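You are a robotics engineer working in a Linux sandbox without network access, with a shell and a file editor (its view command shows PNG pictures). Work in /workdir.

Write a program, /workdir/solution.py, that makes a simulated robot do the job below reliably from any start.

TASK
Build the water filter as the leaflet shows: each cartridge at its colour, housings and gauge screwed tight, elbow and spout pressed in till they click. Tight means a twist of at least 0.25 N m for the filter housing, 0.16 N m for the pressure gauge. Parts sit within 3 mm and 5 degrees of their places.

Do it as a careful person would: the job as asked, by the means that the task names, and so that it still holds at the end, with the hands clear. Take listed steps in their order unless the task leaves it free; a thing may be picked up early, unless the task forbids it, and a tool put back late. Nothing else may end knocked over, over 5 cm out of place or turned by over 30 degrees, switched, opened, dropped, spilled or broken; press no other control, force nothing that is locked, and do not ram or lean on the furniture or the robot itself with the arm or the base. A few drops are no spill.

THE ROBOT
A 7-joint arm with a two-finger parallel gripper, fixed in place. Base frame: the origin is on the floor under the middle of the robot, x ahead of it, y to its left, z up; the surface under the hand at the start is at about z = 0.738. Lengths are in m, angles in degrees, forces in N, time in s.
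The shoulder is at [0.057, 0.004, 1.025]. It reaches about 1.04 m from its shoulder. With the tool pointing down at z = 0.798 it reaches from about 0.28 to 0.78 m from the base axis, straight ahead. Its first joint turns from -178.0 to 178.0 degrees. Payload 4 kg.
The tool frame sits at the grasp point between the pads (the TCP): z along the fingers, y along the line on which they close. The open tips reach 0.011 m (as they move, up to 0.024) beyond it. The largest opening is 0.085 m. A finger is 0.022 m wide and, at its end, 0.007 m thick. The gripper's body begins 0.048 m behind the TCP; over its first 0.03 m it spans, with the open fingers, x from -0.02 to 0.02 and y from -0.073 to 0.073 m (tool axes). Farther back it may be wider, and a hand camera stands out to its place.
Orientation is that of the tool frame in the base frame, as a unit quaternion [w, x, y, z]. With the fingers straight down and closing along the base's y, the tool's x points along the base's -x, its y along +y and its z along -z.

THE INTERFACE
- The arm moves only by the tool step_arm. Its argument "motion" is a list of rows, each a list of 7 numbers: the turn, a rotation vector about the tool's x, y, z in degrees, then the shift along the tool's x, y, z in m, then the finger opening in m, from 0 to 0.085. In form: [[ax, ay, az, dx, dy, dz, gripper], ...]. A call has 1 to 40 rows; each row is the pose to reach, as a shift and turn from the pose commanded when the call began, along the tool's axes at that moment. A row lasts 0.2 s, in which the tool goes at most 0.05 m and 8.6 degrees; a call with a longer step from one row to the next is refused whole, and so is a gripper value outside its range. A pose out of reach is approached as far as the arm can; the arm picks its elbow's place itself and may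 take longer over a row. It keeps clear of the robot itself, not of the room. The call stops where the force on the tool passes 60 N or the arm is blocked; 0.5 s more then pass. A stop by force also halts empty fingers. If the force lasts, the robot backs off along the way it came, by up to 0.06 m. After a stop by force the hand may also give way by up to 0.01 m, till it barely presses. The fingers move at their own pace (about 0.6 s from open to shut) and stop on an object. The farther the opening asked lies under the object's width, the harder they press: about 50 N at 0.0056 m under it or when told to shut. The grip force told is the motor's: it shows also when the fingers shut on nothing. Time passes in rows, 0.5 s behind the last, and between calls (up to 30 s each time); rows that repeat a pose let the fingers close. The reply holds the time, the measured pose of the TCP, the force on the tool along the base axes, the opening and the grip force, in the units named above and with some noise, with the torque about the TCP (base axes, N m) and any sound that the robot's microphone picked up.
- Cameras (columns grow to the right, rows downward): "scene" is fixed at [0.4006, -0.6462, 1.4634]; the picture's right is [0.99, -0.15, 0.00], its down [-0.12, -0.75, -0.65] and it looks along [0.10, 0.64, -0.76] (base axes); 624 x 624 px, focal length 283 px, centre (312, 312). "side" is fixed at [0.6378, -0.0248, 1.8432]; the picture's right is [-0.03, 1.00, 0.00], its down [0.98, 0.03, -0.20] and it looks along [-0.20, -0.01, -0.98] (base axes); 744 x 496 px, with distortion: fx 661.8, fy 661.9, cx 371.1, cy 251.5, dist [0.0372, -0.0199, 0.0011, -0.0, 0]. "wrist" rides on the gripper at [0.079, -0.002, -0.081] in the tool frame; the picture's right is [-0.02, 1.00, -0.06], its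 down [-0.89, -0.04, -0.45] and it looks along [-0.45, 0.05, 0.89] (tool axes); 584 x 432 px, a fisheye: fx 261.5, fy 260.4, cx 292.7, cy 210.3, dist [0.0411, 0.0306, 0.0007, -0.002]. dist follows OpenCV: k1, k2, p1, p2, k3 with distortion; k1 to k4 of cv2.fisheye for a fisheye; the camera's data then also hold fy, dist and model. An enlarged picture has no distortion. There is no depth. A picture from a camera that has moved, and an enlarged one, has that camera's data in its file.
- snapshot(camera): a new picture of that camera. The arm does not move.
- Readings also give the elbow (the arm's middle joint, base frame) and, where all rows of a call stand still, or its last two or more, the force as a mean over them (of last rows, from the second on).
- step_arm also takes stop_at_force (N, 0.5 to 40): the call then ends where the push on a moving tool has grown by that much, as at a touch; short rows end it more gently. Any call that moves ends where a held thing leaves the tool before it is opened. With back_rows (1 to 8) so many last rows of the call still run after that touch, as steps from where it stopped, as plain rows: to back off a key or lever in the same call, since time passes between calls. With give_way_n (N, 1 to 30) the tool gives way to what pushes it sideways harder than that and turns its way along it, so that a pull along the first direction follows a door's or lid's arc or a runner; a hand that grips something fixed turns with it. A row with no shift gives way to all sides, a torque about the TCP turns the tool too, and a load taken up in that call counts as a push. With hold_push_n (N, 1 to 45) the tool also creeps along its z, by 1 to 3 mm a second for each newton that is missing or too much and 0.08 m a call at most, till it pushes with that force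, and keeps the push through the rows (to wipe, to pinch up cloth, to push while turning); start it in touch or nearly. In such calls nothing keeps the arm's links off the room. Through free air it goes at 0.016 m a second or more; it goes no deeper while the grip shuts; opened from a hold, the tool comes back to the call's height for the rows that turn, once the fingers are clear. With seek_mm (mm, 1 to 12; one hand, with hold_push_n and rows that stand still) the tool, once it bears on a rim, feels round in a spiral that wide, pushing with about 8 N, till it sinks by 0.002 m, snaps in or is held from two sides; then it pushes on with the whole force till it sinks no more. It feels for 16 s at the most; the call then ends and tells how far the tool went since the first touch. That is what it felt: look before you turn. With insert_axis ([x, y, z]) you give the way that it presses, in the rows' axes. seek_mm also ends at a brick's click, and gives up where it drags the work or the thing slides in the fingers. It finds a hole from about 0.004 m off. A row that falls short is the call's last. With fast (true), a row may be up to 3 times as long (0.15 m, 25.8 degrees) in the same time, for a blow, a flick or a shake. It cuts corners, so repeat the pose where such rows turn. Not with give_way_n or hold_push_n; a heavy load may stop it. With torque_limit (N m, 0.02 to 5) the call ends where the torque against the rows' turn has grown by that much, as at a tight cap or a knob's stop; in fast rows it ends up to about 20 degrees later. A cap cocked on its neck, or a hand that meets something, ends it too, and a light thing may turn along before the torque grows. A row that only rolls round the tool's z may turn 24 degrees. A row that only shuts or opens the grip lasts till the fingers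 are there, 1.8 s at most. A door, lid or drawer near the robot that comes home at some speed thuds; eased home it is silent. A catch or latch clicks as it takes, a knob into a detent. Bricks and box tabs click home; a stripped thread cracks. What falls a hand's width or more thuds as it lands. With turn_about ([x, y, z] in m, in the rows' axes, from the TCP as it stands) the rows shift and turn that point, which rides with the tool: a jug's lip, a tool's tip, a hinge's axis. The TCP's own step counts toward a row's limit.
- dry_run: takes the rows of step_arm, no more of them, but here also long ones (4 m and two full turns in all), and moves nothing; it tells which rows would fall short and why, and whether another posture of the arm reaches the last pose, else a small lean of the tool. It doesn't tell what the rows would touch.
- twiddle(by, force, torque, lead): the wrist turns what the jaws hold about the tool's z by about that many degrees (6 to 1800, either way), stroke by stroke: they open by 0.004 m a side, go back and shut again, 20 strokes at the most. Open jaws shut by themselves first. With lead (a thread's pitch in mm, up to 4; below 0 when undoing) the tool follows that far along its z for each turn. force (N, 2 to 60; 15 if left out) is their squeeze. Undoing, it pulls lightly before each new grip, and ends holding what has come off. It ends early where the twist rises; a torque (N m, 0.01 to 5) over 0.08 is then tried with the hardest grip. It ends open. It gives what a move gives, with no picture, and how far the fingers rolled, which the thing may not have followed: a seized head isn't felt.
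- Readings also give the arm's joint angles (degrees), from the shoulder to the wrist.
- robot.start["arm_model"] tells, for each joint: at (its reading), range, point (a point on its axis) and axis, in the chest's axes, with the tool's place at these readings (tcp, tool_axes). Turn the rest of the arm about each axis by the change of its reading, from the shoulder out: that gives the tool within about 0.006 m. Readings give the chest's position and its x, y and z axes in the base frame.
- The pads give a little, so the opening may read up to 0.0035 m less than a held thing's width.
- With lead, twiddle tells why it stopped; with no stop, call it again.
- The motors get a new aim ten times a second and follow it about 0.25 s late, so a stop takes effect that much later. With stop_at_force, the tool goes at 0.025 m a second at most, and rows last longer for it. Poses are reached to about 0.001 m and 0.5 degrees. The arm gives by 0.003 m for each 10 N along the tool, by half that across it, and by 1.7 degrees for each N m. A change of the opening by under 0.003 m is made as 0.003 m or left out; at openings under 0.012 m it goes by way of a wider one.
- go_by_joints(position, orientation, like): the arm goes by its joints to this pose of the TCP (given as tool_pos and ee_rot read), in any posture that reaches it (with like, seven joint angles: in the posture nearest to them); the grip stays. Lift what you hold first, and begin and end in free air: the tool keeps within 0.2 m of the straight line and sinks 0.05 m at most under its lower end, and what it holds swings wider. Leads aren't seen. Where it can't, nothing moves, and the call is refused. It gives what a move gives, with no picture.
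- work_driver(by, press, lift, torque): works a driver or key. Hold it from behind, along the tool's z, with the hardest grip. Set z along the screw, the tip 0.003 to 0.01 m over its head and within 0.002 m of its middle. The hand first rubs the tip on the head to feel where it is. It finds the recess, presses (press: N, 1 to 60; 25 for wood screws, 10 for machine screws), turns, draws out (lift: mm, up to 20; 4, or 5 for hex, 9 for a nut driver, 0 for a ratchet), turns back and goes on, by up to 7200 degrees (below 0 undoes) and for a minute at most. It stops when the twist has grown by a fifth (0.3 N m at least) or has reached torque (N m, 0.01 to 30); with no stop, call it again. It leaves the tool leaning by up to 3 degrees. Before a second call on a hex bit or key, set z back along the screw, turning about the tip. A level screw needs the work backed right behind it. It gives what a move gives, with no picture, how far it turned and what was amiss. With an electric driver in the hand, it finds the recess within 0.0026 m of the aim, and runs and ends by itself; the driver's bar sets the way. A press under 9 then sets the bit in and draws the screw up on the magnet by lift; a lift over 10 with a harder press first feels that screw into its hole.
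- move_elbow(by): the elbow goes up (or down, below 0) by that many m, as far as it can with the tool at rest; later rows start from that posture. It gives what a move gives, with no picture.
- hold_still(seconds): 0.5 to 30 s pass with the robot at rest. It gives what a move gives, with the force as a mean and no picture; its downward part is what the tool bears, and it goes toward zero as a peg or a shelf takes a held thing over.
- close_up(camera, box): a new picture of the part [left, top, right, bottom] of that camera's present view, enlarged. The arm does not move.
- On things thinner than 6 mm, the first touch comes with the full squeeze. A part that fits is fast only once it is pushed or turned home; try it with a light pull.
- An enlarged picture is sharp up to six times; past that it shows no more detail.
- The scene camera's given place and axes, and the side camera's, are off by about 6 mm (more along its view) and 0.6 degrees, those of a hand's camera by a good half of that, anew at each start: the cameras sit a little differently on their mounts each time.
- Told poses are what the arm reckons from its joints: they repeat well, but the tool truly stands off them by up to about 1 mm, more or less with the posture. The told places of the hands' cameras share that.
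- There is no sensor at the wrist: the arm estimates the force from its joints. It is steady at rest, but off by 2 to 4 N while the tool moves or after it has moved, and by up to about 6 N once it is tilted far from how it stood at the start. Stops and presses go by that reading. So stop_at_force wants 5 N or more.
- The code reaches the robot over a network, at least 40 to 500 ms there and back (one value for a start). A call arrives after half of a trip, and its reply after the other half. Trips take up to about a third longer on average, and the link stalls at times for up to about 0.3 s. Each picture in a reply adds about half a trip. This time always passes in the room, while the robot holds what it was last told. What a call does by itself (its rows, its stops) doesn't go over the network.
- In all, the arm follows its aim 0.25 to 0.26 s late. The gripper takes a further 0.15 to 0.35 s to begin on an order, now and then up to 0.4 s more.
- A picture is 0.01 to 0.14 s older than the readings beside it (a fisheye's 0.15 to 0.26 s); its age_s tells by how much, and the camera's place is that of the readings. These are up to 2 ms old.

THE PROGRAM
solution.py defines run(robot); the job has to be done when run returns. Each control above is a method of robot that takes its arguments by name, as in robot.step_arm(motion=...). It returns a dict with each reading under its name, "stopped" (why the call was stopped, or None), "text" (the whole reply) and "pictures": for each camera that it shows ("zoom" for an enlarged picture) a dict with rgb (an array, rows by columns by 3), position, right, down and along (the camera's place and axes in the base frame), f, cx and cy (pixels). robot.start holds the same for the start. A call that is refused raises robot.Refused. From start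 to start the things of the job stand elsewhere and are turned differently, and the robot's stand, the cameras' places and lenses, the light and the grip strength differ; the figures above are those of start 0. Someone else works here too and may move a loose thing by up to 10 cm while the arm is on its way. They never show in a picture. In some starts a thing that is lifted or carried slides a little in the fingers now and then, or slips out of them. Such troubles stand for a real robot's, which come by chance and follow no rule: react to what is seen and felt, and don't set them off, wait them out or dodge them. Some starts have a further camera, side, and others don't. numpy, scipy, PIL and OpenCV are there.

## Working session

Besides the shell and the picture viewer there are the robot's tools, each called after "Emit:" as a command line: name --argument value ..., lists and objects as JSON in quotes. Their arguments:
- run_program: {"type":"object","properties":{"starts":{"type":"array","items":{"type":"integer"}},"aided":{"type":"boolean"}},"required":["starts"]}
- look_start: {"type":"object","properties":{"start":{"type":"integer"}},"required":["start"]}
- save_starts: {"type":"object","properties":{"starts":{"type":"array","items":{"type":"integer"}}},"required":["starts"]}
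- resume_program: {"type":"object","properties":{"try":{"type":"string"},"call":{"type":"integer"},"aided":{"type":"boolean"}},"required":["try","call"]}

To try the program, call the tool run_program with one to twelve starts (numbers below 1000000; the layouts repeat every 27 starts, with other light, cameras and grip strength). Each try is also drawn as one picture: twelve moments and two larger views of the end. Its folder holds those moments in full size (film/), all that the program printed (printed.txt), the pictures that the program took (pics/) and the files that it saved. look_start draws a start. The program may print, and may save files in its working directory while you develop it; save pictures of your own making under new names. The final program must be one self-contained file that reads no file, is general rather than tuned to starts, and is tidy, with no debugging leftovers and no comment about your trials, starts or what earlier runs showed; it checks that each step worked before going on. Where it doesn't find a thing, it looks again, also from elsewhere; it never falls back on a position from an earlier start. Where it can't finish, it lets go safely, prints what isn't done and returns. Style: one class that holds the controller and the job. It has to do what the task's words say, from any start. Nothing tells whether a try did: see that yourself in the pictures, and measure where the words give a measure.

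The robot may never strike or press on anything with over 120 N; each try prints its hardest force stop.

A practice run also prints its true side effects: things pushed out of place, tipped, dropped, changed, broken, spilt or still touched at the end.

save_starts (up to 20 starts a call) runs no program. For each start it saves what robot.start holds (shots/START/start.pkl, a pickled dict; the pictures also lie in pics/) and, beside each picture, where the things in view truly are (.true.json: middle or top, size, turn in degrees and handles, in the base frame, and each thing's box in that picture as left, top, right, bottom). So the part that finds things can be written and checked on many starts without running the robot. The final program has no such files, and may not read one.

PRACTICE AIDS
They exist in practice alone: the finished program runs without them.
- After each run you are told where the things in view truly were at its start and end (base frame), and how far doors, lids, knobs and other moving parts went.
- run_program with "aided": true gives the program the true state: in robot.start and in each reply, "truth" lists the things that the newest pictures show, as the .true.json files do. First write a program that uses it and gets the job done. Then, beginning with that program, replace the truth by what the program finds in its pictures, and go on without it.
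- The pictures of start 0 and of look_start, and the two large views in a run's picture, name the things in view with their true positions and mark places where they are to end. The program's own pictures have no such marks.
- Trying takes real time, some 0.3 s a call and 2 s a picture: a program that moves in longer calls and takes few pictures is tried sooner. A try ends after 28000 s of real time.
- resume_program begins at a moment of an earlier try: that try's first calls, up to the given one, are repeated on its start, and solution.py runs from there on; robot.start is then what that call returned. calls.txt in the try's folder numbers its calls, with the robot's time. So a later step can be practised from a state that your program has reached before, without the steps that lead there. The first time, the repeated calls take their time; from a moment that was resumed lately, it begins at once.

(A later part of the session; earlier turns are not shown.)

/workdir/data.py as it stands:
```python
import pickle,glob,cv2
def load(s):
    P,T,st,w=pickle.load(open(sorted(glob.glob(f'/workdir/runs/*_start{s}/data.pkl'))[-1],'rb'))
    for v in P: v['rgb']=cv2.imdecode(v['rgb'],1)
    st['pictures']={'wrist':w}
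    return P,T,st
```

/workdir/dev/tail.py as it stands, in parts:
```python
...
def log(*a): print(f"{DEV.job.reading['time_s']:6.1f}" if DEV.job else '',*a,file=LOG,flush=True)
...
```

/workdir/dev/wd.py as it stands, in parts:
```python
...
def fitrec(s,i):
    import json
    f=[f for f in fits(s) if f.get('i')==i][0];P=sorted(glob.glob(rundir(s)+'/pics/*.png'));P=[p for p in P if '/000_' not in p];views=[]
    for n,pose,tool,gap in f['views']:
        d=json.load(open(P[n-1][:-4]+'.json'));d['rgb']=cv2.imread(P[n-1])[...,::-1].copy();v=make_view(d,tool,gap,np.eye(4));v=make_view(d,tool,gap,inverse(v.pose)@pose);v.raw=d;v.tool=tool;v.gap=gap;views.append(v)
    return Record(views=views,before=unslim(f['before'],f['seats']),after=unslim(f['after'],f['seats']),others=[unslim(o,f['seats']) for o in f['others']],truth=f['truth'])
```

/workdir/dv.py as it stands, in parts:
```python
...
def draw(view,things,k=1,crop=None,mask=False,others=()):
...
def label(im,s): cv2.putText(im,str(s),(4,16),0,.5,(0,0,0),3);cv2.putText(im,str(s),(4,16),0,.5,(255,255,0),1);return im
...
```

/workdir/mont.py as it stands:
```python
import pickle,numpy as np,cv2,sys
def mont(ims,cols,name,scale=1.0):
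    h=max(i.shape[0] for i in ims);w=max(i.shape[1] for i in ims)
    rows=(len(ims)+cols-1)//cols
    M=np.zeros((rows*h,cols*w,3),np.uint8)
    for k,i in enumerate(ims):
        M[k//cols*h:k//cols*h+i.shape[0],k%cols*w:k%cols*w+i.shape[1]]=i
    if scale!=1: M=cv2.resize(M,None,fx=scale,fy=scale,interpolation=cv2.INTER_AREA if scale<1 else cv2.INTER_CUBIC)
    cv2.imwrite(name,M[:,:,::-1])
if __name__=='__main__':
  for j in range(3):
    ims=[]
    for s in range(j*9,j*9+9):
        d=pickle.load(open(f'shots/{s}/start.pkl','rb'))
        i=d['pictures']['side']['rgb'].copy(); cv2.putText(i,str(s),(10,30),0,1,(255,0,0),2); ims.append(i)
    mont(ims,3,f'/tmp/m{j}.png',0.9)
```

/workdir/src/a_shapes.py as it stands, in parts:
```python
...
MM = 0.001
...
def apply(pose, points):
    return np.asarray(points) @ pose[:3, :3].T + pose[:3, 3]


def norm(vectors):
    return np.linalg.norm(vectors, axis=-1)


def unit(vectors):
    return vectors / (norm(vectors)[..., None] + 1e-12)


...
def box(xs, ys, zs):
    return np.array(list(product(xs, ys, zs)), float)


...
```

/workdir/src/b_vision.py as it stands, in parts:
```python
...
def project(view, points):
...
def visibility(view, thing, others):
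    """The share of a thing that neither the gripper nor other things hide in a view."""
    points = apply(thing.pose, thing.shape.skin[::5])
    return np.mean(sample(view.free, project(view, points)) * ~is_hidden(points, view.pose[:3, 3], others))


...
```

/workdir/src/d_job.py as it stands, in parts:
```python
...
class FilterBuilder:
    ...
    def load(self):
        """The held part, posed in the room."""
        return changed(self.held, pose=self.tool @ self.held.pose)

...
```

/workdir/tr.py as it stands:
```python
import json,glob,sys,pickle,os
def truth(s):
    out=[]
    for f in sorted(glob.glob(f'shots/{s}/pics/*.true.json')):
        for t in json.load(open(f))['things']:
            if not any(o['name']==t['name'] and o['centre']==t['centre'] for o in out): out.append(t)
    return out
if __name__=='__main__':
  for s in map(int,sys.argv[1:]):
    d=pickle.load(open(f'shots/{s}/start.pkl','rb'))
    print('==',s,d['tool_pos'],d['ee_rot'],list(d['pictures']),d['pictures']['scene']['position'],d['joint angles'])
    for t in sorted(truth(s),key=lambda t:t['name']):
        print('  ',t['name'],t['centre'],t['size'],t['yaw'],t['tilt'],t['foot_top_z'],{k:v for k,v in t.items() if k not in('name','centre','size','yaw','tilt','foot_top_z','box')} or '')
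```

View /tmp/a.png

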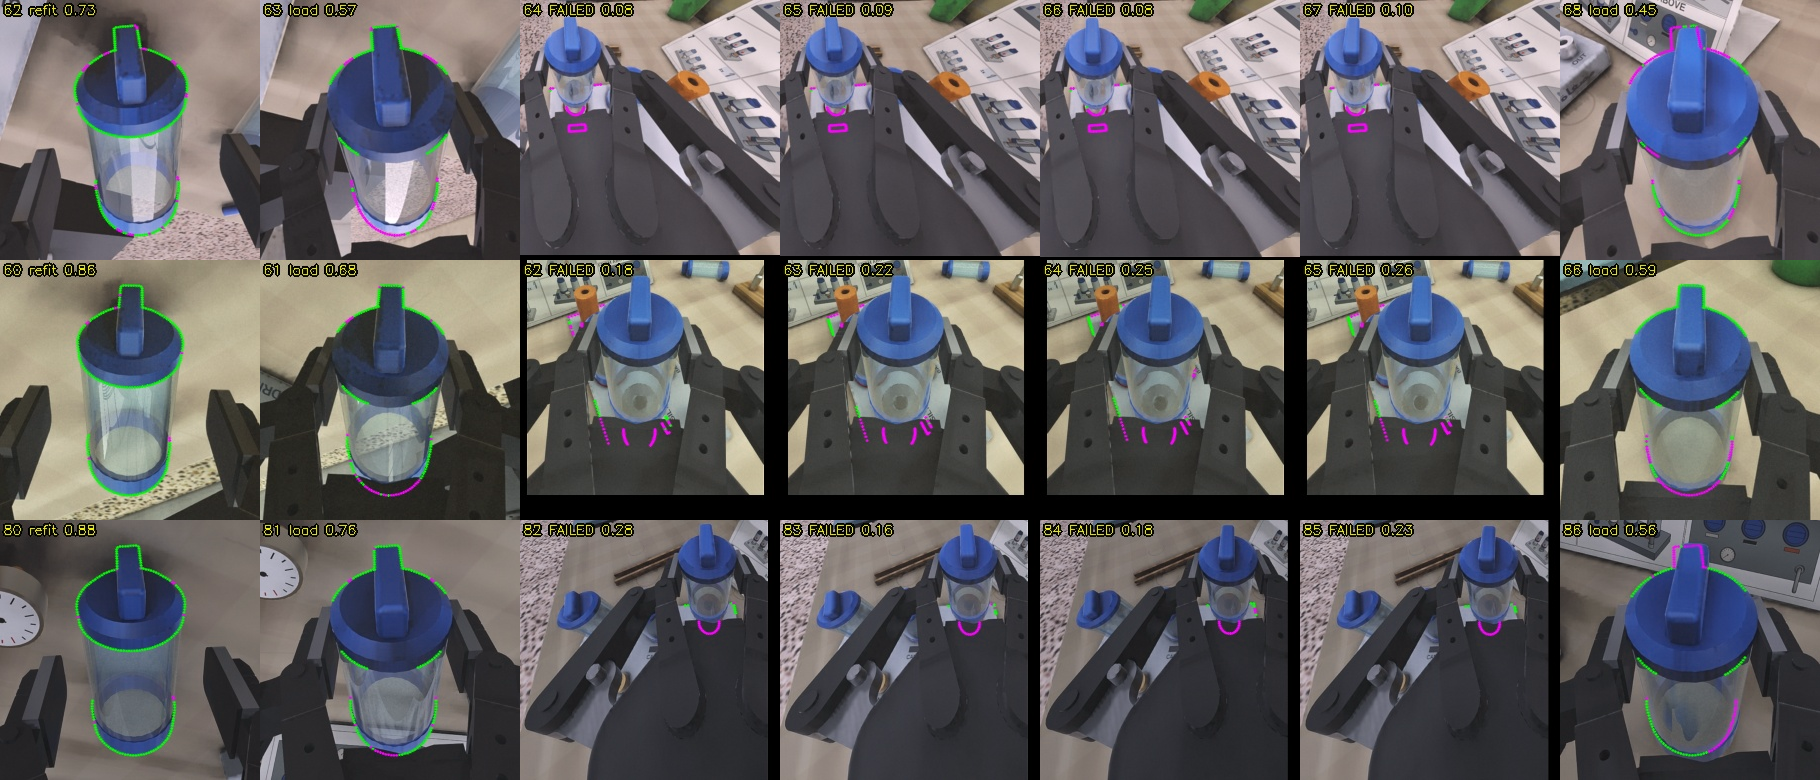

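```bash
cd /workdir && sed -n 1,198p src/a_shapes.py
```

```text
"""Assembles the three-stage water filter.

Every thing is modelled as a few convex solids. The same solids serve as outlines to find it in the
pictures of the wrist camera and as obstacles when grips and paths are chosen.
"""
from functools import lru_cache
from itertools import islice, product
from types import SimpleNamespace as Record

import cv2
import numpy as np
from scipy.spatial.transform import Rotation

MM = 0.001
X, Y, Z = np.eye(3)
SHOULDER = np.array([0.06, 0, 1.025])


# ---------------------------------------------------------------------------------------------- poses

def turn(axis, degrees):
    """The 4 x 4 pose that turns about an axis through the origin."""
    pose = np.eye(4)
    pose[:3, :3] = cv2.Rodrigues(np.asarray(axis, float) * np.radians(degrees))[0]
    return pose


def shift(vector):
    pose = np.eye(4)
    pose[:3, 3] = vector
    return pose


def inverse(pose):
    return np.linalg.inv(pose)


def apply(pose, points):
    return np.asarray(points) @ pose[:3, :3].T + pose[:3, 3]


def norm(vectors):
    return np.linalg.norm(vectors, axis=-1)


def unit(vectors):
    return vectors / (norm(vectors)[..., None] + 1e-12)


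def angle(a, b):
    return np.degrees(np.arccos(np.clip(unit(a) @ unit(b), -1, 1)))


def heading(vector):
    return np.degrees(np.arctan2(vector[1], vector[0]))


def wrap(degrees):
    return (degrees + 180) % 360 - 180


def rotation_vector(pose):
    return Rotation.from_matrix(pose[:3, :3]).as_rotvec(degrees=True)


def changed(record, **fields):
    return Record(**{**vars(record), **fields})


# ---------------------------------------------------------------------------------------------- shapes

# Every solid is bounded by planes with these normals; the last is that of the leaflet's page.
FACES = np.array([(turn(Z, a) @ turn(Y, e))[:3, 0] for a in range(0, 360, 15) for e in (-45, 0, 45)]
                 + [Z, -Z, -turn(X, -30)[:3, 1]])
CIRCLE = np.array([turn(Z, a)[:3, 0] for a in np.arange(0, 360, 7.5)])


def lathe(*profile, at=(0, 0)):
    """Corner points of a round solid from its (radius, height) pairs."""
    return np.vstack([radius * CIRCLE + (*at, height) for radius, height in profile])


def box(xs, ys, zs):
    return np.array(list(product(xs, ys, zs)), float)


def rod(start, end, radius, across):
    """Corner points of a cylinder that juts 1 mm past both ends; `across` is any direction square to it."""
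    along = unit(np.subtract(end, start))
    rim = radius * CIRCLE[::3, :2] @ [across, np.cross(along, across)]
    return np.vstack([rim + start - along, rim + end + along])


# Nominal sizes in mm. The whole kit is larger or smaller by one factor, which is measured on the base.
BOSSES = [(-100, 35), (0, 35), (100, 35)]
LABELS = [(x, -3, 34.2) for x, _ in BOSSES]
PORTS = {"elbow": (-128, -45.2), "gauge": (-50, -45.2), "spout": (128, -45.2)}
PLATE_TOP, PORT_TOP, BLOCK_TOP, REST_TOP = 34, 51, 26, 17
BLOCK_HOLES = [(0, -85), (0, 0), (0, 85)]
NECK = [(0, 0, 57), (0, 0, 129.5), (0, -4.8, 142.6), (0, -17, 151), (0, -29, 153), (0, -45.4, 151.8),
        (0, -54.5, 143.6), (0, -56, 130), (0, -56, 118.5)]

# Each solid has a material; a solid without one is an obstacle whose outline isn't looked for.
SHAPES = {
    "base": [("plate", box((-159.5, 159.5), (-74.8, 74.8), (5.5, 32.2)))]
    + [(None, lathe((24.1, PLATE_TOP), (24.1, 49), (22.4, PORT_TOP), at=at)) for at in BOSSES]
    + [(None, lathe((5.5, PORT_TOP), (4.3, 59.5), at=at)) for at in BOSSES]
    + [("hole", lathe((20.2, PORT_TOP), at=at)) for at in BOSSES]
    + [("label", box((x - 17, x + 17), (y - 4.5, y + 4.5), (z,))) for x, y, z in LABELS]
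    + [(material, lathe((11.1, 35.5), (11.1, 51.5), at=at))
       for material, at in zip(("blue", "brass", None), PORTS.values())]
    + [("hole", lathe((radius, PORT_TOP), at=at)) for radius, at in zip((5.4, 5.1, 4.8), PORTS.values())],
    "ring": [("red", lathe((27.5, 0), (28.9, 1), (28.9, 3), (27.5, 4))), ("not red", lathe((24.4, 2)))],
    "cartridge": [("core", lathe((17.3, 0), (18.9, 1.3), (18.9, 98.7), (17.3, 100))),
                  ("hole", lathe((6.5, 0.7))), ("hole", lathe((6.5, 99.3)))],
    "housing": [("collar", lathe((28.3, 0), (28.3, 18))), (None, lathe((26.8, 18), (26.8, 102))),
                ("blue", lathe((26.8, 102), (26.8, 109.2), (20.8, 115))),
                ("blue", np.vstack([box((-19.5, 19.5), (-5.6, 5.6), (114, 128)), box((-17.5, 17.5), (-4.6, 4.6), [130])]))],
    "gauge": [("steel", lathe((18, 22.2), (20.3, 24.2), (20.3, 37.2), (18.3, 39.2))), ("dial", lathe((18.3, 39.5))),
              ("hole", lathe((2, 39.6))), ("back", lathe((18, 22.2))),
              ("brass", lathe((3.6, 0), (4.4, 1), (4.4, 14))), ("brass", lathe((8.2, 12.5), (8.2, 22.2)))],
    "elbow": [("blue", lathe((8.75, 15.5), (8.75, 41.8), (6, 44.6))), ("blue", lathe((4.5, 0), (4.5, 17))),
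              ("barb", rod((-6, 0, 34.5), (-31, 0, 34.5), 4.3, Y))],
    "spout": [("steel", lathe((9, 17), (9, 57), (6, 59))), ("steel", lathe((4.4, 0), (4.4, 19)))]
    + [("steel", rod(a, b, 4.45, X)) for a, b in zip(NECK, NECK[1:])],
    "block": [("wood", box((-30, 30), (-115, 115), (0, BLOCK_TOP)))]
    + [("hole", lathe((5.7, BLOCK_TOP), at=at)) for at in BLOCK_HOLES],
    "rest": [(None, box((-135, 135), (-21, 21), (0, REST_TOP)))],
    "leaflet": [("paper", np.array([(x, y, z) for x in (-210, 210) for y, z in ((-96, 0), (57, 265))], float)),
                (None, np.array([(x, y, z) for x in (-210, 210) for y, z in ((-96, 0), (57, 265), (96, 0))], float))],
}

PARTS = {"ring": 3, "cartridge": 3, "housing": 3, "gauge": 1, "elbow": 1, "spout": 1}
ROUND = ("ring", "cartridge", "housing", "gauge")

# How a material's edge shows: the picture's channel and the sign of the step inward (0 for either).
BLUES = ("blue", "collar", "barb")
EDGES = {**dict.fromkeys(BLUES, ("navy", 1)), "brass": ("blue", -1), "red": ("red", 1), "not red": ("red", -1),
         "hole": ("light", -1), "dial": ("light", 1)}
EDGES_FROM_ABOVE = {**EDGES, **dict.fromkeys(BLUES, ("blue", 1)), "steel": ("light", 1), "back": ("light", 1)}
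ANY_EDGE = ("rgb", 0)


def make_shape(solids, scale):
    corners = [points * MM * scale for _, points in solids]
    cloud = np.vstack(corners)
    middle = (cloud.min(0) + cloud.max(0)) / 2
    skin = [np.linspace(*np.split(points[::4 if len(points) > 12 else 1], 2), 6).reshape(-1, 3) for points in corners]
    return Record(materials=[material for material, _ in solids], corners=corners, cloud=cloud, skin=np.vstack(skin),
                  planes=np.array([(points @ FACES.T).max(0) for points in corners]),
                  middle=middle, half=cloud.max(0) - middle, radius=norm(cloud - middle).max())


@lru_cache(maxsize=None)
def shape_of(kind, scale):
    return make_shape(SHAPES[kind], scale)


def make_thing(kind, pose, scale):
    scale = 1.0 if kind in ("leaflet", "rest") else scale
    tilt = {"ring": 3, "spout": 3, "gauge": 2, "elbow": 1.5, "housing": 0.7}.get(kind, 0.3)
    return Record(kind=kind, pose=pose, scale=scale, shape=shape_of(kind, scale), score=0.0, hint=0.6,
                  slack=(5, 5, 1.5, tilt, tilt, 10))


def middle_of(thing):
    return apply(thing.pose, thing.shape.middle)


def distance_to(thing, points):
    """How far each point lies outside the thing; below zero inside it."""
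    heights = apply(inverse(thing.pose), points) @ FACES.T
    return np.min([(heights - planes).max(-1) for planes in thing.shape.planes], axis=0)


def pierce(shape, points, eye, margin):
    """For the lines from points to an eye, how far along each one leaves each solid; -inf where it misses."""
    slope = (unit(eye - points) @ FACES.T + 1e-9).astype(np.float32)[:, None]
    reach = (shape.planes + margin - (points @ FACES.T)[:, None]).astype(np.float32) / slope
    enters = np.where(slope < 0, reach, -np.inf).max(-1)
    leaves = np.where(slope > 0, reach, np.inf).min(-1)
    return np.where(enters < leaves, leaves, -np.inf)


def tip_reach(gap):
    """How far the finger tips stand beyond the TCP at an opening."""
    return np.sqrt(0.05715 ** 2 - (gap / 2 - 0.00585) ** 2) - 0.0335


def finger_solids(gap):
    """Corner points, in the tool frame, of the parts of the gripper that the wrist camera sees."""
    half, tip = gap / 2 / MM, tip_reach(gap) / MM
    joint = box((-13.5, 13.5), (half + 1, half + 31), (tip - 57, tip - 38))
    finger = [box((-11, 11), (half, half + 7.5), (tip - 38, tip)),
              np.vstack([box((-8, 8), (half + 7, half + 13), (tip - 38, tip - 22)), joint]),
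              np.vstack([joint, box((-19.5, 19.5), (5, 72), (-95, -72))])]
    palm = box((-38, 38), (-42, 42), (-110, -70))
    return [points * (1, side, 1) * MM for points in finger for side in (1, -1)] + [palm * MM]
```

```bash
cd /workdir && ./lg 43 1170 1215; echo; ./lg 44 705 730; ./lg 44 2110 2135
```

```text
1172.1 .go_b [ -7 46 0 65 22 64 -22] p [ 667.7 -177.3 909.1] F [-0.4 1.2 -0.7] Tz -0.14 g 69.9 
1177.5 .go_b [-35 45 0 65 -21 64 20] p [ 630.7 -270.9 912.1] F [-0.3 1.6 -1.1] Tz -0.19 g 69.9 
1178.9 #81 exam housing sc 0.80 moved [-0.0 -0.3 2.1] [-0.5 -0.5 -0.1] err [ 0.1 -0.5 -0.6] tilt 90.5/91
1178.9 plan housing 25 3.5 ((6, 0), 90) 0.4s
1181.8 .step [ 0.0 0.0 0.0 0.0 0.0 0.0 65.7] p [ 630.7 -270.4 911.6] F [-0.6 1.7 0.0] Tz -0.13 g 66.0 
1185.0 .go_b [-19 69 0 29 0 81 62] p [ 723.5 -230.9 813.0] F [-1.4 1.4 -0.8] Tz -0.11 g 66.0 
1186.4 #83 refit housing sc 0.80 moved [ 0.5 0.5 -0.0] [-0.1 -0.1 -0.0] err [ 0.5 -0.0 -0.6] tilt 90.6/91
1188.1 .step [-0.0 -0.1 0.1 0.8 0.0 5.1 65.7] p [ 723.5 -230.9 807.2] F [-0.2 1.7 -1.2] Tz -0.03 g 66.0 
1191.7 .step [ 0.0 0.0 0.0 -0.0 0.0 40.0 65.7] {'saf': 8} p [ 723.8 -230.8 767.7] F [-0.3 0.7 -0.1] Tz 0.04 g 66.0 
1193.8 .step [0.0 0.0 0.0 0.0 0.0 0.0 0.0] p [ 723.7 -230.8 767.9] F [-0.5 0.7 0.1] Tz 0.03 g 51.9 
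1195.7 .step [ 0.1 0.1 -0.1 -0.1 -0.3 -34.8 0.0] p [ 723.4 -230.6 803.5] F [ 1.4 0.7 -2.7] Tz -0.29 g 51.9 
1197.0 #84 load housing sc 0.70 moved [ 0.1 -0.5 1.1] [ 0.2 -0.7 -0.0] err [ 0.4 -0.6 0.9] tilt 91.2/91
1202.8 .go_b [-22 65 -5 46 37 14 12] p [ 919.2 -356.2 911.0] F [1.3 2.8 0.9] Tz -0.52 g 51.9 STOP the arm was blocked; the commanded pose is now the measured 
1202.8 SETBACK RuntimeError: a move was stopped: the arm was blocked; the commanded pose is now the measured one < f mount_next mount_next put hover travel swing
1205.4 .go_b [-20 62 0 43 18 18 27] p [ 918.5 -358.1 960.0] F [ 0.1 0.9 -3.4] Tz -0.5 g 51.9 
1210.8 .go_b [ -6 37 0 116 -29 -67 12] p [ 712.3 -214.1 1080.1] F [ 4.6 0.9 -2.2] Tz -0.7 g 51.9 
1213.5 .go_b [ -5 71 1 109 -27 -90 -1] p [ 712.5 -214.3 849.9] F [ 2.9 1.4 -0.4] Tz -0.56 g 51.9 
1214.9 #85 load housing sc 0.60 moved [ 9.2 -5.6 -0.4] [-1.2 23.2 -0.3] err [ 3.2 -1.3 0.3] tilt 23.2/22

 709.1 .go_b [ 63 30 0 93 24 53 -29] p [377.8 401.1 920.1] F [-2.1 0.4 1.6] Tz 0.08 g 16.0 
 710.7 #33 exam ring sc 0.80 moved [ 0.4 -0.8 0.9] [ 2.4 -0.7 1.0] err [ 0.9 -0.8 -0.3] tilt 2.3/0
 710.7 CONFIRM ring (100, 35) {'aside': 0.2, 'above': 0.9, 'lean': 2.4, 'turn': -0.0} True
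 710.7 == next cartridge
 710.7 colour [ 0.6 -9.0] [array([ 1.7, -6.7], dtype=float32), array([1.0, 4.5], dtype=float32), array([-11.2, -0.8], dtype=float32)]
 710.7 plan cartridge 1 0.1 ((0, 180), 0) 1.7s
 710.7 colour [-9.3 -4.3] [array([ 1.7, -6.7], dtype=float32), array([1.0, 4.5], dtype=float32), array([-11.2, -0.8], dtype=float32)]
 710.7 plan cartridge 1 0.9 ((1, 180), 15) 1.0s
 710.7 colour [0.0 1.9] [array([ 1.7, -6.7], dtype=float32), array([1.0, 4.5], dtype=float32), array([-11.2, -0.8], dtype=float32)]
 710.7 plan cartridge 1 0.2 ((0, 180), 0) 1.5s
 719.8 .go_b [81 33 -1 78 1 76 0] p [118.3 476.0 952.6] F [-2.6 0.8 2.1] Tz 0.13 g 16.0 
 721.4 REFUSED go_by_joints it found no way there; nothing moved [102.7 11.8 -0.0 128.0 42.4 28.8 -53.6]
 725.5 .go_b [ 91 22 -1 103 22 52 -27] p [127.0 440.2 933.7] F [0.0 3.7 1.7] Tz -0.15 g 16.0 
 725.5 REFUSED go_by_joints it found no way there; nothing moved [102.7 11.8 -0.0 128.0 42.4 28.8 -53.6]
 725.5 REFUSED go_by_joints it found no way there; nothing moved [ 97.1 17.2 -1.0 115.6 32.4 40.7 -40.5]
 725.5 SETBACK RuntimeError: a move was refused: it found no way there; nothing moved < swing f call _answer swing f call _answer swing f call _answer f travel swing swing swing
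 725.5 REFUSED go_by_joints it found no way there; nothing moved [126.3 44.4 0.0 93.2 42.4 76.3 -61.6]
 725.5 REFUSED go_by_joints it found no way there; nothing moved [108.9 33.5 -0.9 98.2 32.4 64.4 -44.5]
 725.5 REFUSED go_by_joints it found no way there; nothing moved [100.1 28.0 -1.4 100.7 27.4 58.4 -35.9]
 725.5 SETBACK RuntimeError: a move was refused: it found no way there; nothing moved < swing f call _answer swing f call _answer swing f call _answer f travel swing swing swing
2110.9 .step [0.0 0.0 0.0 0.0 0.0 0.0 0.0] p [514.8 -65.6 758.9] F [0.5 3.0 4.9] Tz -0.04 g 39.3 
2113.0 .step [ 0.2 -0.0 0.1 -0.6 -5.2 -34.7 0.0] p [514.2 -65.3 793.9] F [-0.8 2.6 2.5] Tz -0.19 g 39.3 
2114.5 #115 load elbow sc 0.90 moved [-0.3 -0.2 -0.3] [-1.4 0.2 -0.1] err [-1.0 -0.4 -0.2] tilt 88.8/90 yaw -43.9/-44.0
2118.4 .go_b [ -3 30 1 108 9 33 -137] p [515.2 -65.5 844.3] F [-1.0 -0.1 0.3] Tz -0.07 g 39.3 
2126.5 .go_b [ 54 32 0 114 -53 -32 -57] p [541.2 421.2 951.8] F [0.8 0.0 2.0] Tz -0.07 g 39.3 
2126.5 REFUSED go_by_joints it found no way there; nothing moved [ 111.4 35.5 0.0 119.6 -117.6 -100.7 21.7]
2130.5 .go_b [ 82 34 0 117 -85 -66 -18] p [ 402.6 425.7 1001.8] F [1.7 1.2 1.8] Tz -0.19 g 39.3 
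2130.5 REFUSED go_by_joints it found no way there; nothing moved [ 111.4 35.5 0.0 119.6 -117.6 -100.7 21.7]
2133.2 .go_b [ 96 34 0 118 -101 -84 1] p [ 319.1 376.6 1031.9] F [0.8 2.0 2.2] Tz -0.44 g 38.8 
2133.2 REFUSED go_by_joints it found no way there; nothing moved [ 111.4 35.5 0.0 119.6 -117.6 -100.7 21.7]
2133.2 SETBACK RuntimeError: a move was refused: it found no way there; nothing moved < swing f call _answer swing f call _answer swing f call _answer f mount_next mount_next put hover travel swing swing swing
```

```bash
cd /workdir && grep -h REFUSED runs/0*/log.txt | sed 's/  */ /g; s/go_by_joints it found no way there; nothing moved//' | cut -c1-100 | head -40; echo; grep -H '\.go_b' runs/0*/log.txt | sed 's/\[/[ /' | awk '{for(i=1;i<=NF;i++) if($i=="["){v=$(i+1); break}; if (v>92||v<-80) print}' | sed 's/  */ /g' | cut -c1-110 | head -30; python - <<'E'
import pickle,glob,json,numpy as np
s=pickle.load(open('/workdir/shots/17/start.pkl','rb'));print([j['range'] for j in s['arm_model']['joints']] if 'joints' in s['arm_model'] else s['arm_model'])
print(s['pictures']['scene']['position'])
from tr import truth
for k in range(27):
    T=truth(k);T=T.values() if isinstance(T,dict) else T
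    print(k,[(t['name'],np.round(t['centre'],2).tolist(),np.round(t['size'],2).tolist()) for t in T if any(w in t['name'] for w in('jug','cup'))])
E
```

```text
 69.5 REFUSED  [124.3 16.3 111.9 104.3 -20.9 68.2 22.3]
 73.5 REFUSED  [124.3 16.3 111.9 104.3 -20.9 68.2 22.3]
 76.6 REFUSED  [124.3 16.3 111.9 104.3 -20.9 68.2 22.3]
 139.1 REFUSED  [132.1 16.3 111.9 104.3 -20.9 68.2 22.3]
 143.1 REFUSED  [132.1 16.3 111.9 104.3 -20.9 68.2 22.3]
 146.3 REFUSED  [132.1 16.3 111.9 104.3 -20.9 68.2 22.3]
 246.8 REFUSED  [108.7 16.5 112.5 105.8 -21.4 67.2 23.7]
 250.1 REFUSED  [108.7 16.5 112.5 105.8 -21.4 67.2 23.7]
 252.5 REFUSED  [108.7 16.5 112.5 105.8 -21.4 67.2 23.7]
 465.5 REFUSED  [ 51.2 28.5 0.0 108.0 73.6 34.3 68.8]
 772.4 REFUSED  [ -2.0 34.6 -0.0 79.4 -82.6 14.9 6.5]
 775.4 REFUSED  [ -2.0 34.6 -0.0 79.4 -82.6 14.9 6.5]
1078.6 REFUSED  [-32.6 41.5 -0.0 95.9 -70.5 86.7 -41.4]
1204.2 REFUSED  [-30.4 42.3 -0.0 83.3 37.4 11.0 -56.3]
1440.2 REFUSED  [-34.9 32.9 -0.0 92.8 64.8 22.6 -21.2]
1494.4 REFUSED  [ 35.0 44.8 0.0 80.4 -55.9 7.7 39.9]
1729.0 REFUSED  [ 46.8 15.1 -0.0 119.3 -124.6 -60.2 56.0]
1729.0 REFUSED  [ 20.4 23.5 -0.7 106.1 -98.0 -19.1 35.6]
 721.4 REFUSED  [102.7 11.8 -0.0 128.0 42.4 28.8 -53.6]
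 725.5 REFUSED  [102.7 11.8 -0.0 128.0 42.4 28.8 -53.6]
 725.5 REFUSED  [ 97.1 17.2 -1.0 115.6 32.4 40.7 -40.5]
 725.5 REFUSED  [126.3 44.4 0.0 93.2 42.4 76.3 -61.6]
 725.5 REFUSED  [108.9 33.5 -0.9 98.2 32.4 64.4 -44.5]
 725.5 REFUSED  [100.1 28.0 -1.4 100.7 27.4 58.4 -35.9]
 875.9 REFUSED  [ 40.1 48.4 0.0 51.5 -11.4 89.7 -48.0]
 957.5 REFUSED  [ 41.8 27.0 0.0 91.9 -90.4 2.5 -6.2]
 961.3 REFUSED  [ 41.8 27.0 0.0 91.9 -90.4 2.5 -6.2]
 966.5 REFUSED  [ 29.2 37.1 -0.0 75.4 -40.6 87.8 -59.1]
 966.5 REFUSED  [ 35.4 32.1 -0.3 83.7 -65.7 45.0 -32.4]
2126.5 REFUSED  [ 111.4 35.5 0.0 119.6 -117.6 -100.7 21.7]
2130.5 REFUSED  [ 111.4 35.5 0.0 119.6 -117.6 -100.7 21.7]
2133.2 REFUSED  [ 111.4 35.5 0.0 119.6 -117.6 -100.7 21.7]
2297.3 REFUSED  [ 50.9 18.1 -0.0 120.6 -81.6 1.2 73.9]
 656.6 REFUSED  [49.8 34.4 0.0 78.6 61.5 79.1 69.4]
 978.0 REFUSED  [ -0.2 60.9 0.0 50.8 44.6 17.5 -55.6]
1035.4 REFUSED  [ 68.1 48.7 0.6 82.9 -38.1 18.6 47.3]

runs/019_start24/log.txt: 76.6 .go_b [ 107 9 83 106 -8 66 10] p [ 354.7 198.5 1036.2] F [ 0.4 -2.3 -2.8] Tz 0.
runs/019_start24/log.txt: 146.3 .go_b [ 116 9 84 106 -8 66 10] p [ 325.3 236.2 1037.3] F [ 0.1 -1.5 -2.5] Tz 0
runs/019_start4/log.txt: 66.4 .go_b [ 103 18 120 105 -22 70 28] p [ 417.3 45.1 1087.6] F [ 1.0 0.7 -1.4] Tz -0
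runs/019_start5/log.txt: 59.8 .go_b [ -98 15 -104 103 20 67 -20] p [ 415.3 -65.1 1085.9] F [ 1.8 -0.1 1.3] Tz 
runs/019_start5/log.txt: 89.9 .go_b [ -105 21 -130 133 50 30 -49] p [ 414.6 60.6 1025.8] F [ 1.4 -2.0 1.4] Tz 
runs/019_start5/log.txt: 715.9 .go_b [ -91 16 -105 103 20 67 -20] p [ 420.3 -14.7 1086.5] F [ 1.4 -1.2 0.9] Tz
runs/024_start44/log.txt:2133.2 .go_b [ 96 34 0 118 -101 -84 1] p [ 319.1 376.6 1031.9] F [0.8 2.0 2.2] Tz -0.
runs/024_start44/log.txt:2312.7 .go_b [ 98 44 0 109 48 74 24] p [233.7 323.1 882.1] F [-2.3 0.6 3.4] Tz -0.05 
runs/024_start44/log.txt:2314.3 .go_b [ 98 50 0 108 49 70 20] p [234.1 323.6 831.8] F [-2.3 2.3 3.5] Tz 0.0 g 
runs/024_start44/log.txt:2330.0 .go_b [ 101 46 -1 105 45 77 24] p [200.7 337.1 877.6] F [0.6 2.2 1.3] Tz -0.37
{'at': [35.92, 14.86, -8.41, 86.51, 2.21, 78.73, 135.45], 'range': [[-175.0, 175.0], [-126.0, 126.0], [-175.0, 175.0], [2.0, 145.0], [-175.0, 175.0], [-117.0, 117.0], [-175.0, 175.0]], 'point': [[0.06, 0.0, -0.1284], [0.0632, -0.0044, 0.0], [0.1106, 0.0221, 0.2033], [0.1498, 0.0584, 0.4069], [0.2913, 0.2062, 0.3667], [0.3653, 0.2791, 0.3461], [0.3653, 0.2793, 0.1786]], 'axis': [[0.0, 0.0, 1.0], [-0.5867, 0.8098, 0.0], [-0.2076, -0.1504, -0.9666], [-0.6949, 0.7182, 0.0375], [-0.6999, -0.6873, 0.1944], [-0.7007, 0.7134, -0.0003], [-0.001, -0.0004, 1.0]], 'slides': [False, False, False, False, False, False, False], 'tcp': [0.3654, 0.2794, 0.0366], 'tool_axes': [[-1.0, 0.0012, -0.0009], [0.0012, 1.0, 0.0004], [0.001, 0.0004, -1.0]]}
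[0.0536 0.4993 1.2969]
0 []
1 []
2 []
3 []
4 []
5 []
6 []
7 []
8 []
9 []
10 []
11 []
12 []
13 []
14 []
15 []
16 []
17 []
18 []
19 []
20 []
21 []
22 []
23 []
24 []
25 []
26 []
```

```bash
cd /workdir && cat > /tmp/t1.py <<'E'
from dv import *
import json
ims=[]
for s in range(27):
    d=pickle.load(open(f'/workdir/shots/{s}/start.pkl','rb'));p=d['pictures']['scene']
    xs,ys=np.meshgrid(np.arange(1.4,-.1,-.006),np.arange(1,-.8,-.006),indexing='ij')
    P=np.dstack([xs,ys,0*xs+.738]);R=np.array([p['right'],p['down'],p['along']]);L=(P-p['position'])@R.T
    if p.get('model')=='fisheye':
        th=np.arctan2(norm(L[...,:2]),L[...,2])[...,None];u=unit(L[...,:2])*th*np.polyval([*p['dist'][::-1],1],th**2)
    else: u=L[...,:2]/np.maximum(L[...,2:],.01)
    u=u*p['f']+[p['cx'],p['cy']]
    im=cv2.remap(p['rgb'],u.astype(np.float32),None,cv2.INTER_LINEAR)
    cv2.circle(im,(int(1/.006),int(1.34/.006)),int(1.0/.006),(255,0,0));ims.append(label(im,s))
mont(ims,7,'/tmp/a.png')
E
./py /tmp/t1.py
```

```text
(no output)
```

View /tmp/a.png

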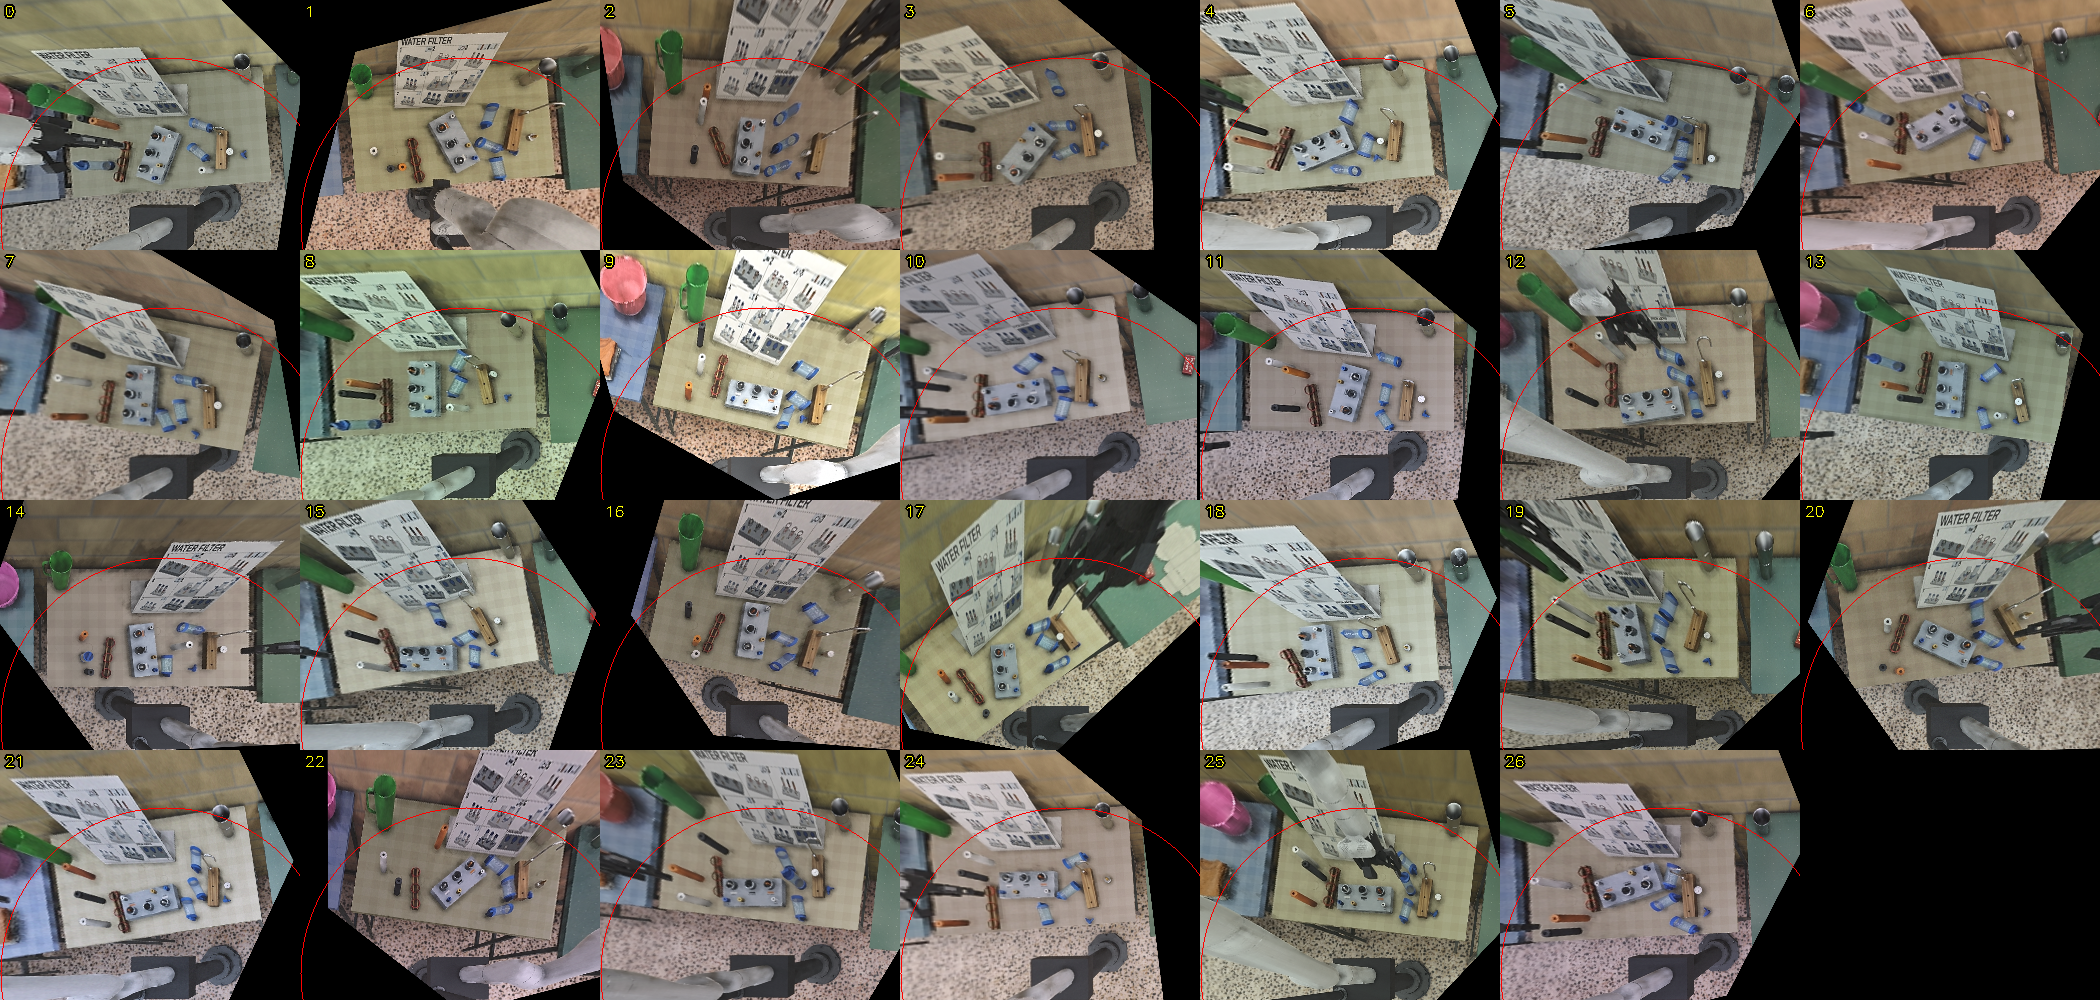

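```bash
cd /workdir && cp -r src /tmp/src_024 && cat > /tmp/t2.py <<'E'
exec(open('/workdir/dev/wd.py').read())
ims=[]
for s,i in ((34,64),(43,62),(44,82),(34,87)):
    r=fitrec(s,i);v=r.views[0];im=draw(v,[r.after],mask=True,others=r.others)
    im=(255*(im/255.)**.6).astype(np.uint8)
    for z,c in((-48,(255,255,0)),(-55,(0,255,255)),(-62,(255,128,0))):
        P=project(v,apply(v.tool,box((-20,20),(-22,22),(z,))*MM));cv2.polylines(im,[cv2.convexHull(P.astype(np.int32))],True,c)
    ims.append(cv2.resize(im,(480,480)));print(visibility(v,r.after,r.others),v.gap)
mont(ims,4,'/tmp/a.png')
E
./py /tmp/t2.py
```

```text
0.10159363 0.0571
0.16016403 0.0519
0.0 0.0512
0.36183035 0.0571
```

View /tmp/a.png

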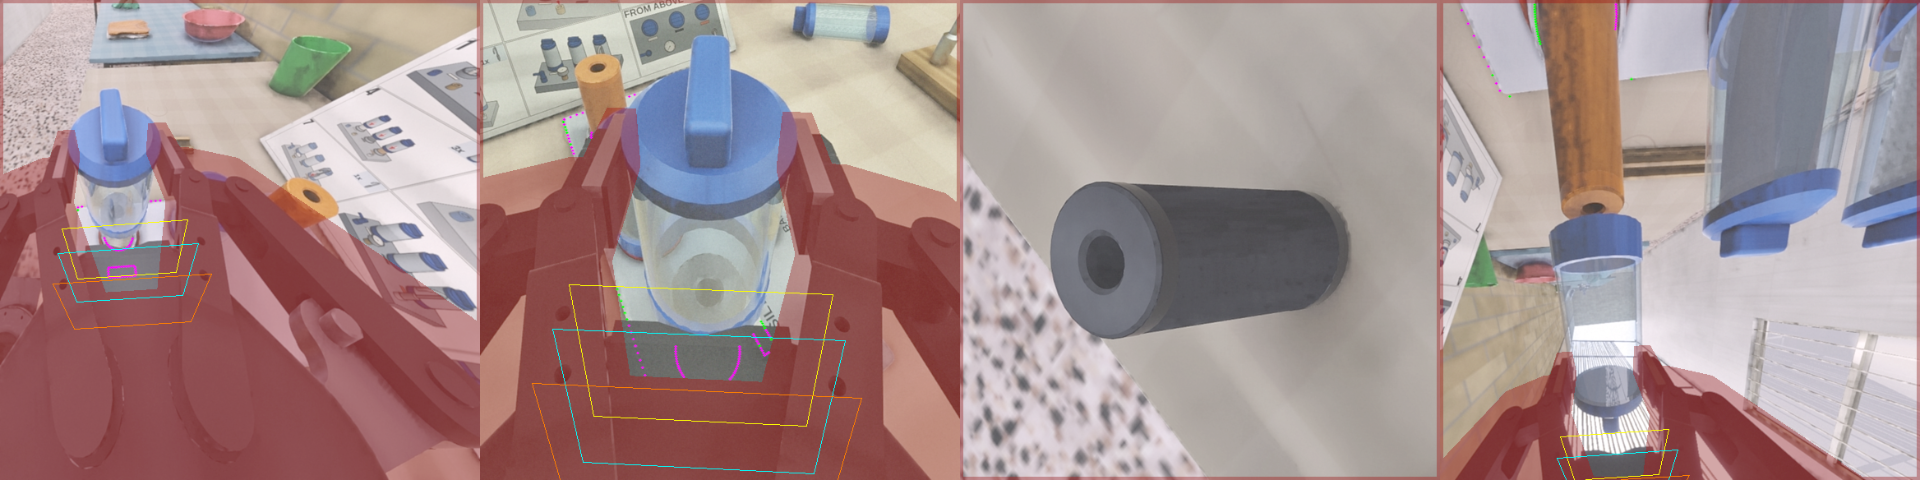

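```bash
cd /workdir && python - <<'E'
import glob,re,numpy as np
R=[]
for f in glob.glob('runs/02[2-4]*/log.txt'):
    for l in open(f):
        m=re.search(r'#(\d+) (refit|FAILED) base sc ([\d.]+) moved \[(.*?)\].*err \[(.*?)\].*yaw (\S+)/(\S+)',l)
        if m:
            e=np.array(m[5].split(),float);mv=np.array(m[4].split(),float);R.append((float(m[3]),np.hypot(*e[:2]),np.hypot(*mv[:2]),(float(m[6])-float(m[7])+90)%180-90,m[2]=='refit',f[5:-8],m[1]))
R.sort()
for r in R:
    if r[4] and (r[0]<.56 or r[1]>1.6): print(*[round(x,2) if isinstance(x,float) else x for x in r])
A=np.array([r[:4] for r in R if r[4]]);print(len(A),np.percentile(A[:,0],[5,25,50,75]),np.percentile(A[:,1],[50,90,99]))
E
./ev 27 47 | cut -c1-200
```

```text
0.4 2.46 2.2 1.2 True 024_start34 87
0.52 1.28 0.81 0.1 True 024_start44 123
0.55 1.53 1.3 -0.1 True 024_start42 97
0.57 1.66 1.41 0.0 True 024_start47 90
0.62 2.15 0.3 0.1 True 024_start47 154
0.64 2.02 0.42 0.1 True 024_start47 133
0.65 1.84 0.32 0.1 True 024_start44 71
0.67 2.16 0.63 0.1 True 024_start47 140
0.74 1.77 0.54 0.0 True 024_start47 147
0.78 1.66 0.7 0.5 True 022_start4 11
0.79 1.63 0.57 0.5 True 023_start4 4
199 [0.629 0.72  0.76  0.8  ] [0.70710678 1.3213082  2.14741585]
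#### 27
 766.1 SETBACK the housing slipped out of the fingers <  take move step note
 767.6 SETBACK a move was stopped: the held thing left the tool; the commanded pose is now the measured one < f let_go travel swing
1078.6 REFUSED  [-32.6 41.5 -0.0 95.9 -70.5 86.7 -41.4]
1083.3 SETBACK the housing slipped out of the fingers < swing f call _answer  put hover travel swing swing note
1204.2 REFUSED  [-30.4 42.3 -0.0 83.3 37.4 11.0 -56.3]
1436.4 #94 refit gauge sc 0.51 moved [ 1.1 -0.1 -0.0] [0.0 0.0 0.0] err [ 1.1 -0.8 0.7] tilt 0.4/0
1550.0 ODD gauge [120 120] 1s
1550.0 #95 exam gauge sc 0.54 moved [0.2 0.7 1.3] [ 0.3 1.6 -0.7] err [0.6 0.1 1.2] tilt 1.6/0
1825.8 end cpu 252
#### 47
 656.6 REFUSED  [49.8 34.4 0.0 78.6 61.5 79.1 69.4]
 978.0 REFUSED  [ -0.2 60.9 0.0 50.8 44.6 17.5 -55.6]
1035.4 REFUSED  [ 68.1 48.7 0.6 82.9 -38.1 18.6 47.3]
1138.0 SETBACK the gauge doesn't go in <  put
1220.7 SETBACK the gauge doesn't go in < f put
1630.0 #116 refit elbow sc 0.48 moved [-0.7 1.5 -0.1] [ 0.0 -0.0 0.0] err [2.1 0.7 1.0] tilt 0.0/0 yaw -116.0/-102.0
1671.0 CONFIRM elbow (-128, -45.2) {'aside': 0.3, 'above': 1.0, 'lean': 0.1, 'turn': 12.4} False
1671.0 SETBACK the elbow isn't home <  confirm confirm
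1794.1 CONFIRM elbow (-128, -45.2) {'aside': 0.1, 'above': 1.8, 'lean': 0.0, 'turn': 12.5} False
1794.1 SETBACK the elbow isn't home <  confirm confirm
1926.3 CONFIRM elbow (-128, -45.2) {'aside': 0.4, 'above': 2.1, 'lean': 0.2, 'turn': 12.5} False
1926.3 SETBACK the elbow isn't home <  confirm confirm
2054.8 CONFIRM elbow (-128, -45.2) {'aside': 0.3, 'above': 1.9, 'lean': 0.2, 'turn': 12.4} False
2054.8 SETBACK the elbow isn't home <  confirm confirm
2178.7 CONFIRM elbow (-128, -45.2) {'aside': 0.3, 'above': 2.4, 'lean': 0.2, 'turn': 12.6} False
2178.7 SETBACK the elbow isn't home <  confirm confirm
2312.5 CONFIRM elbow (-128, -45.2) {'aside': 0.4, 'above': 2.5, 'lean': 0.3, 'turn': 12.4} False
2312.5 SETBACK the elbow isn't home <  confirm confirm
2312.5 end cpu 318
```

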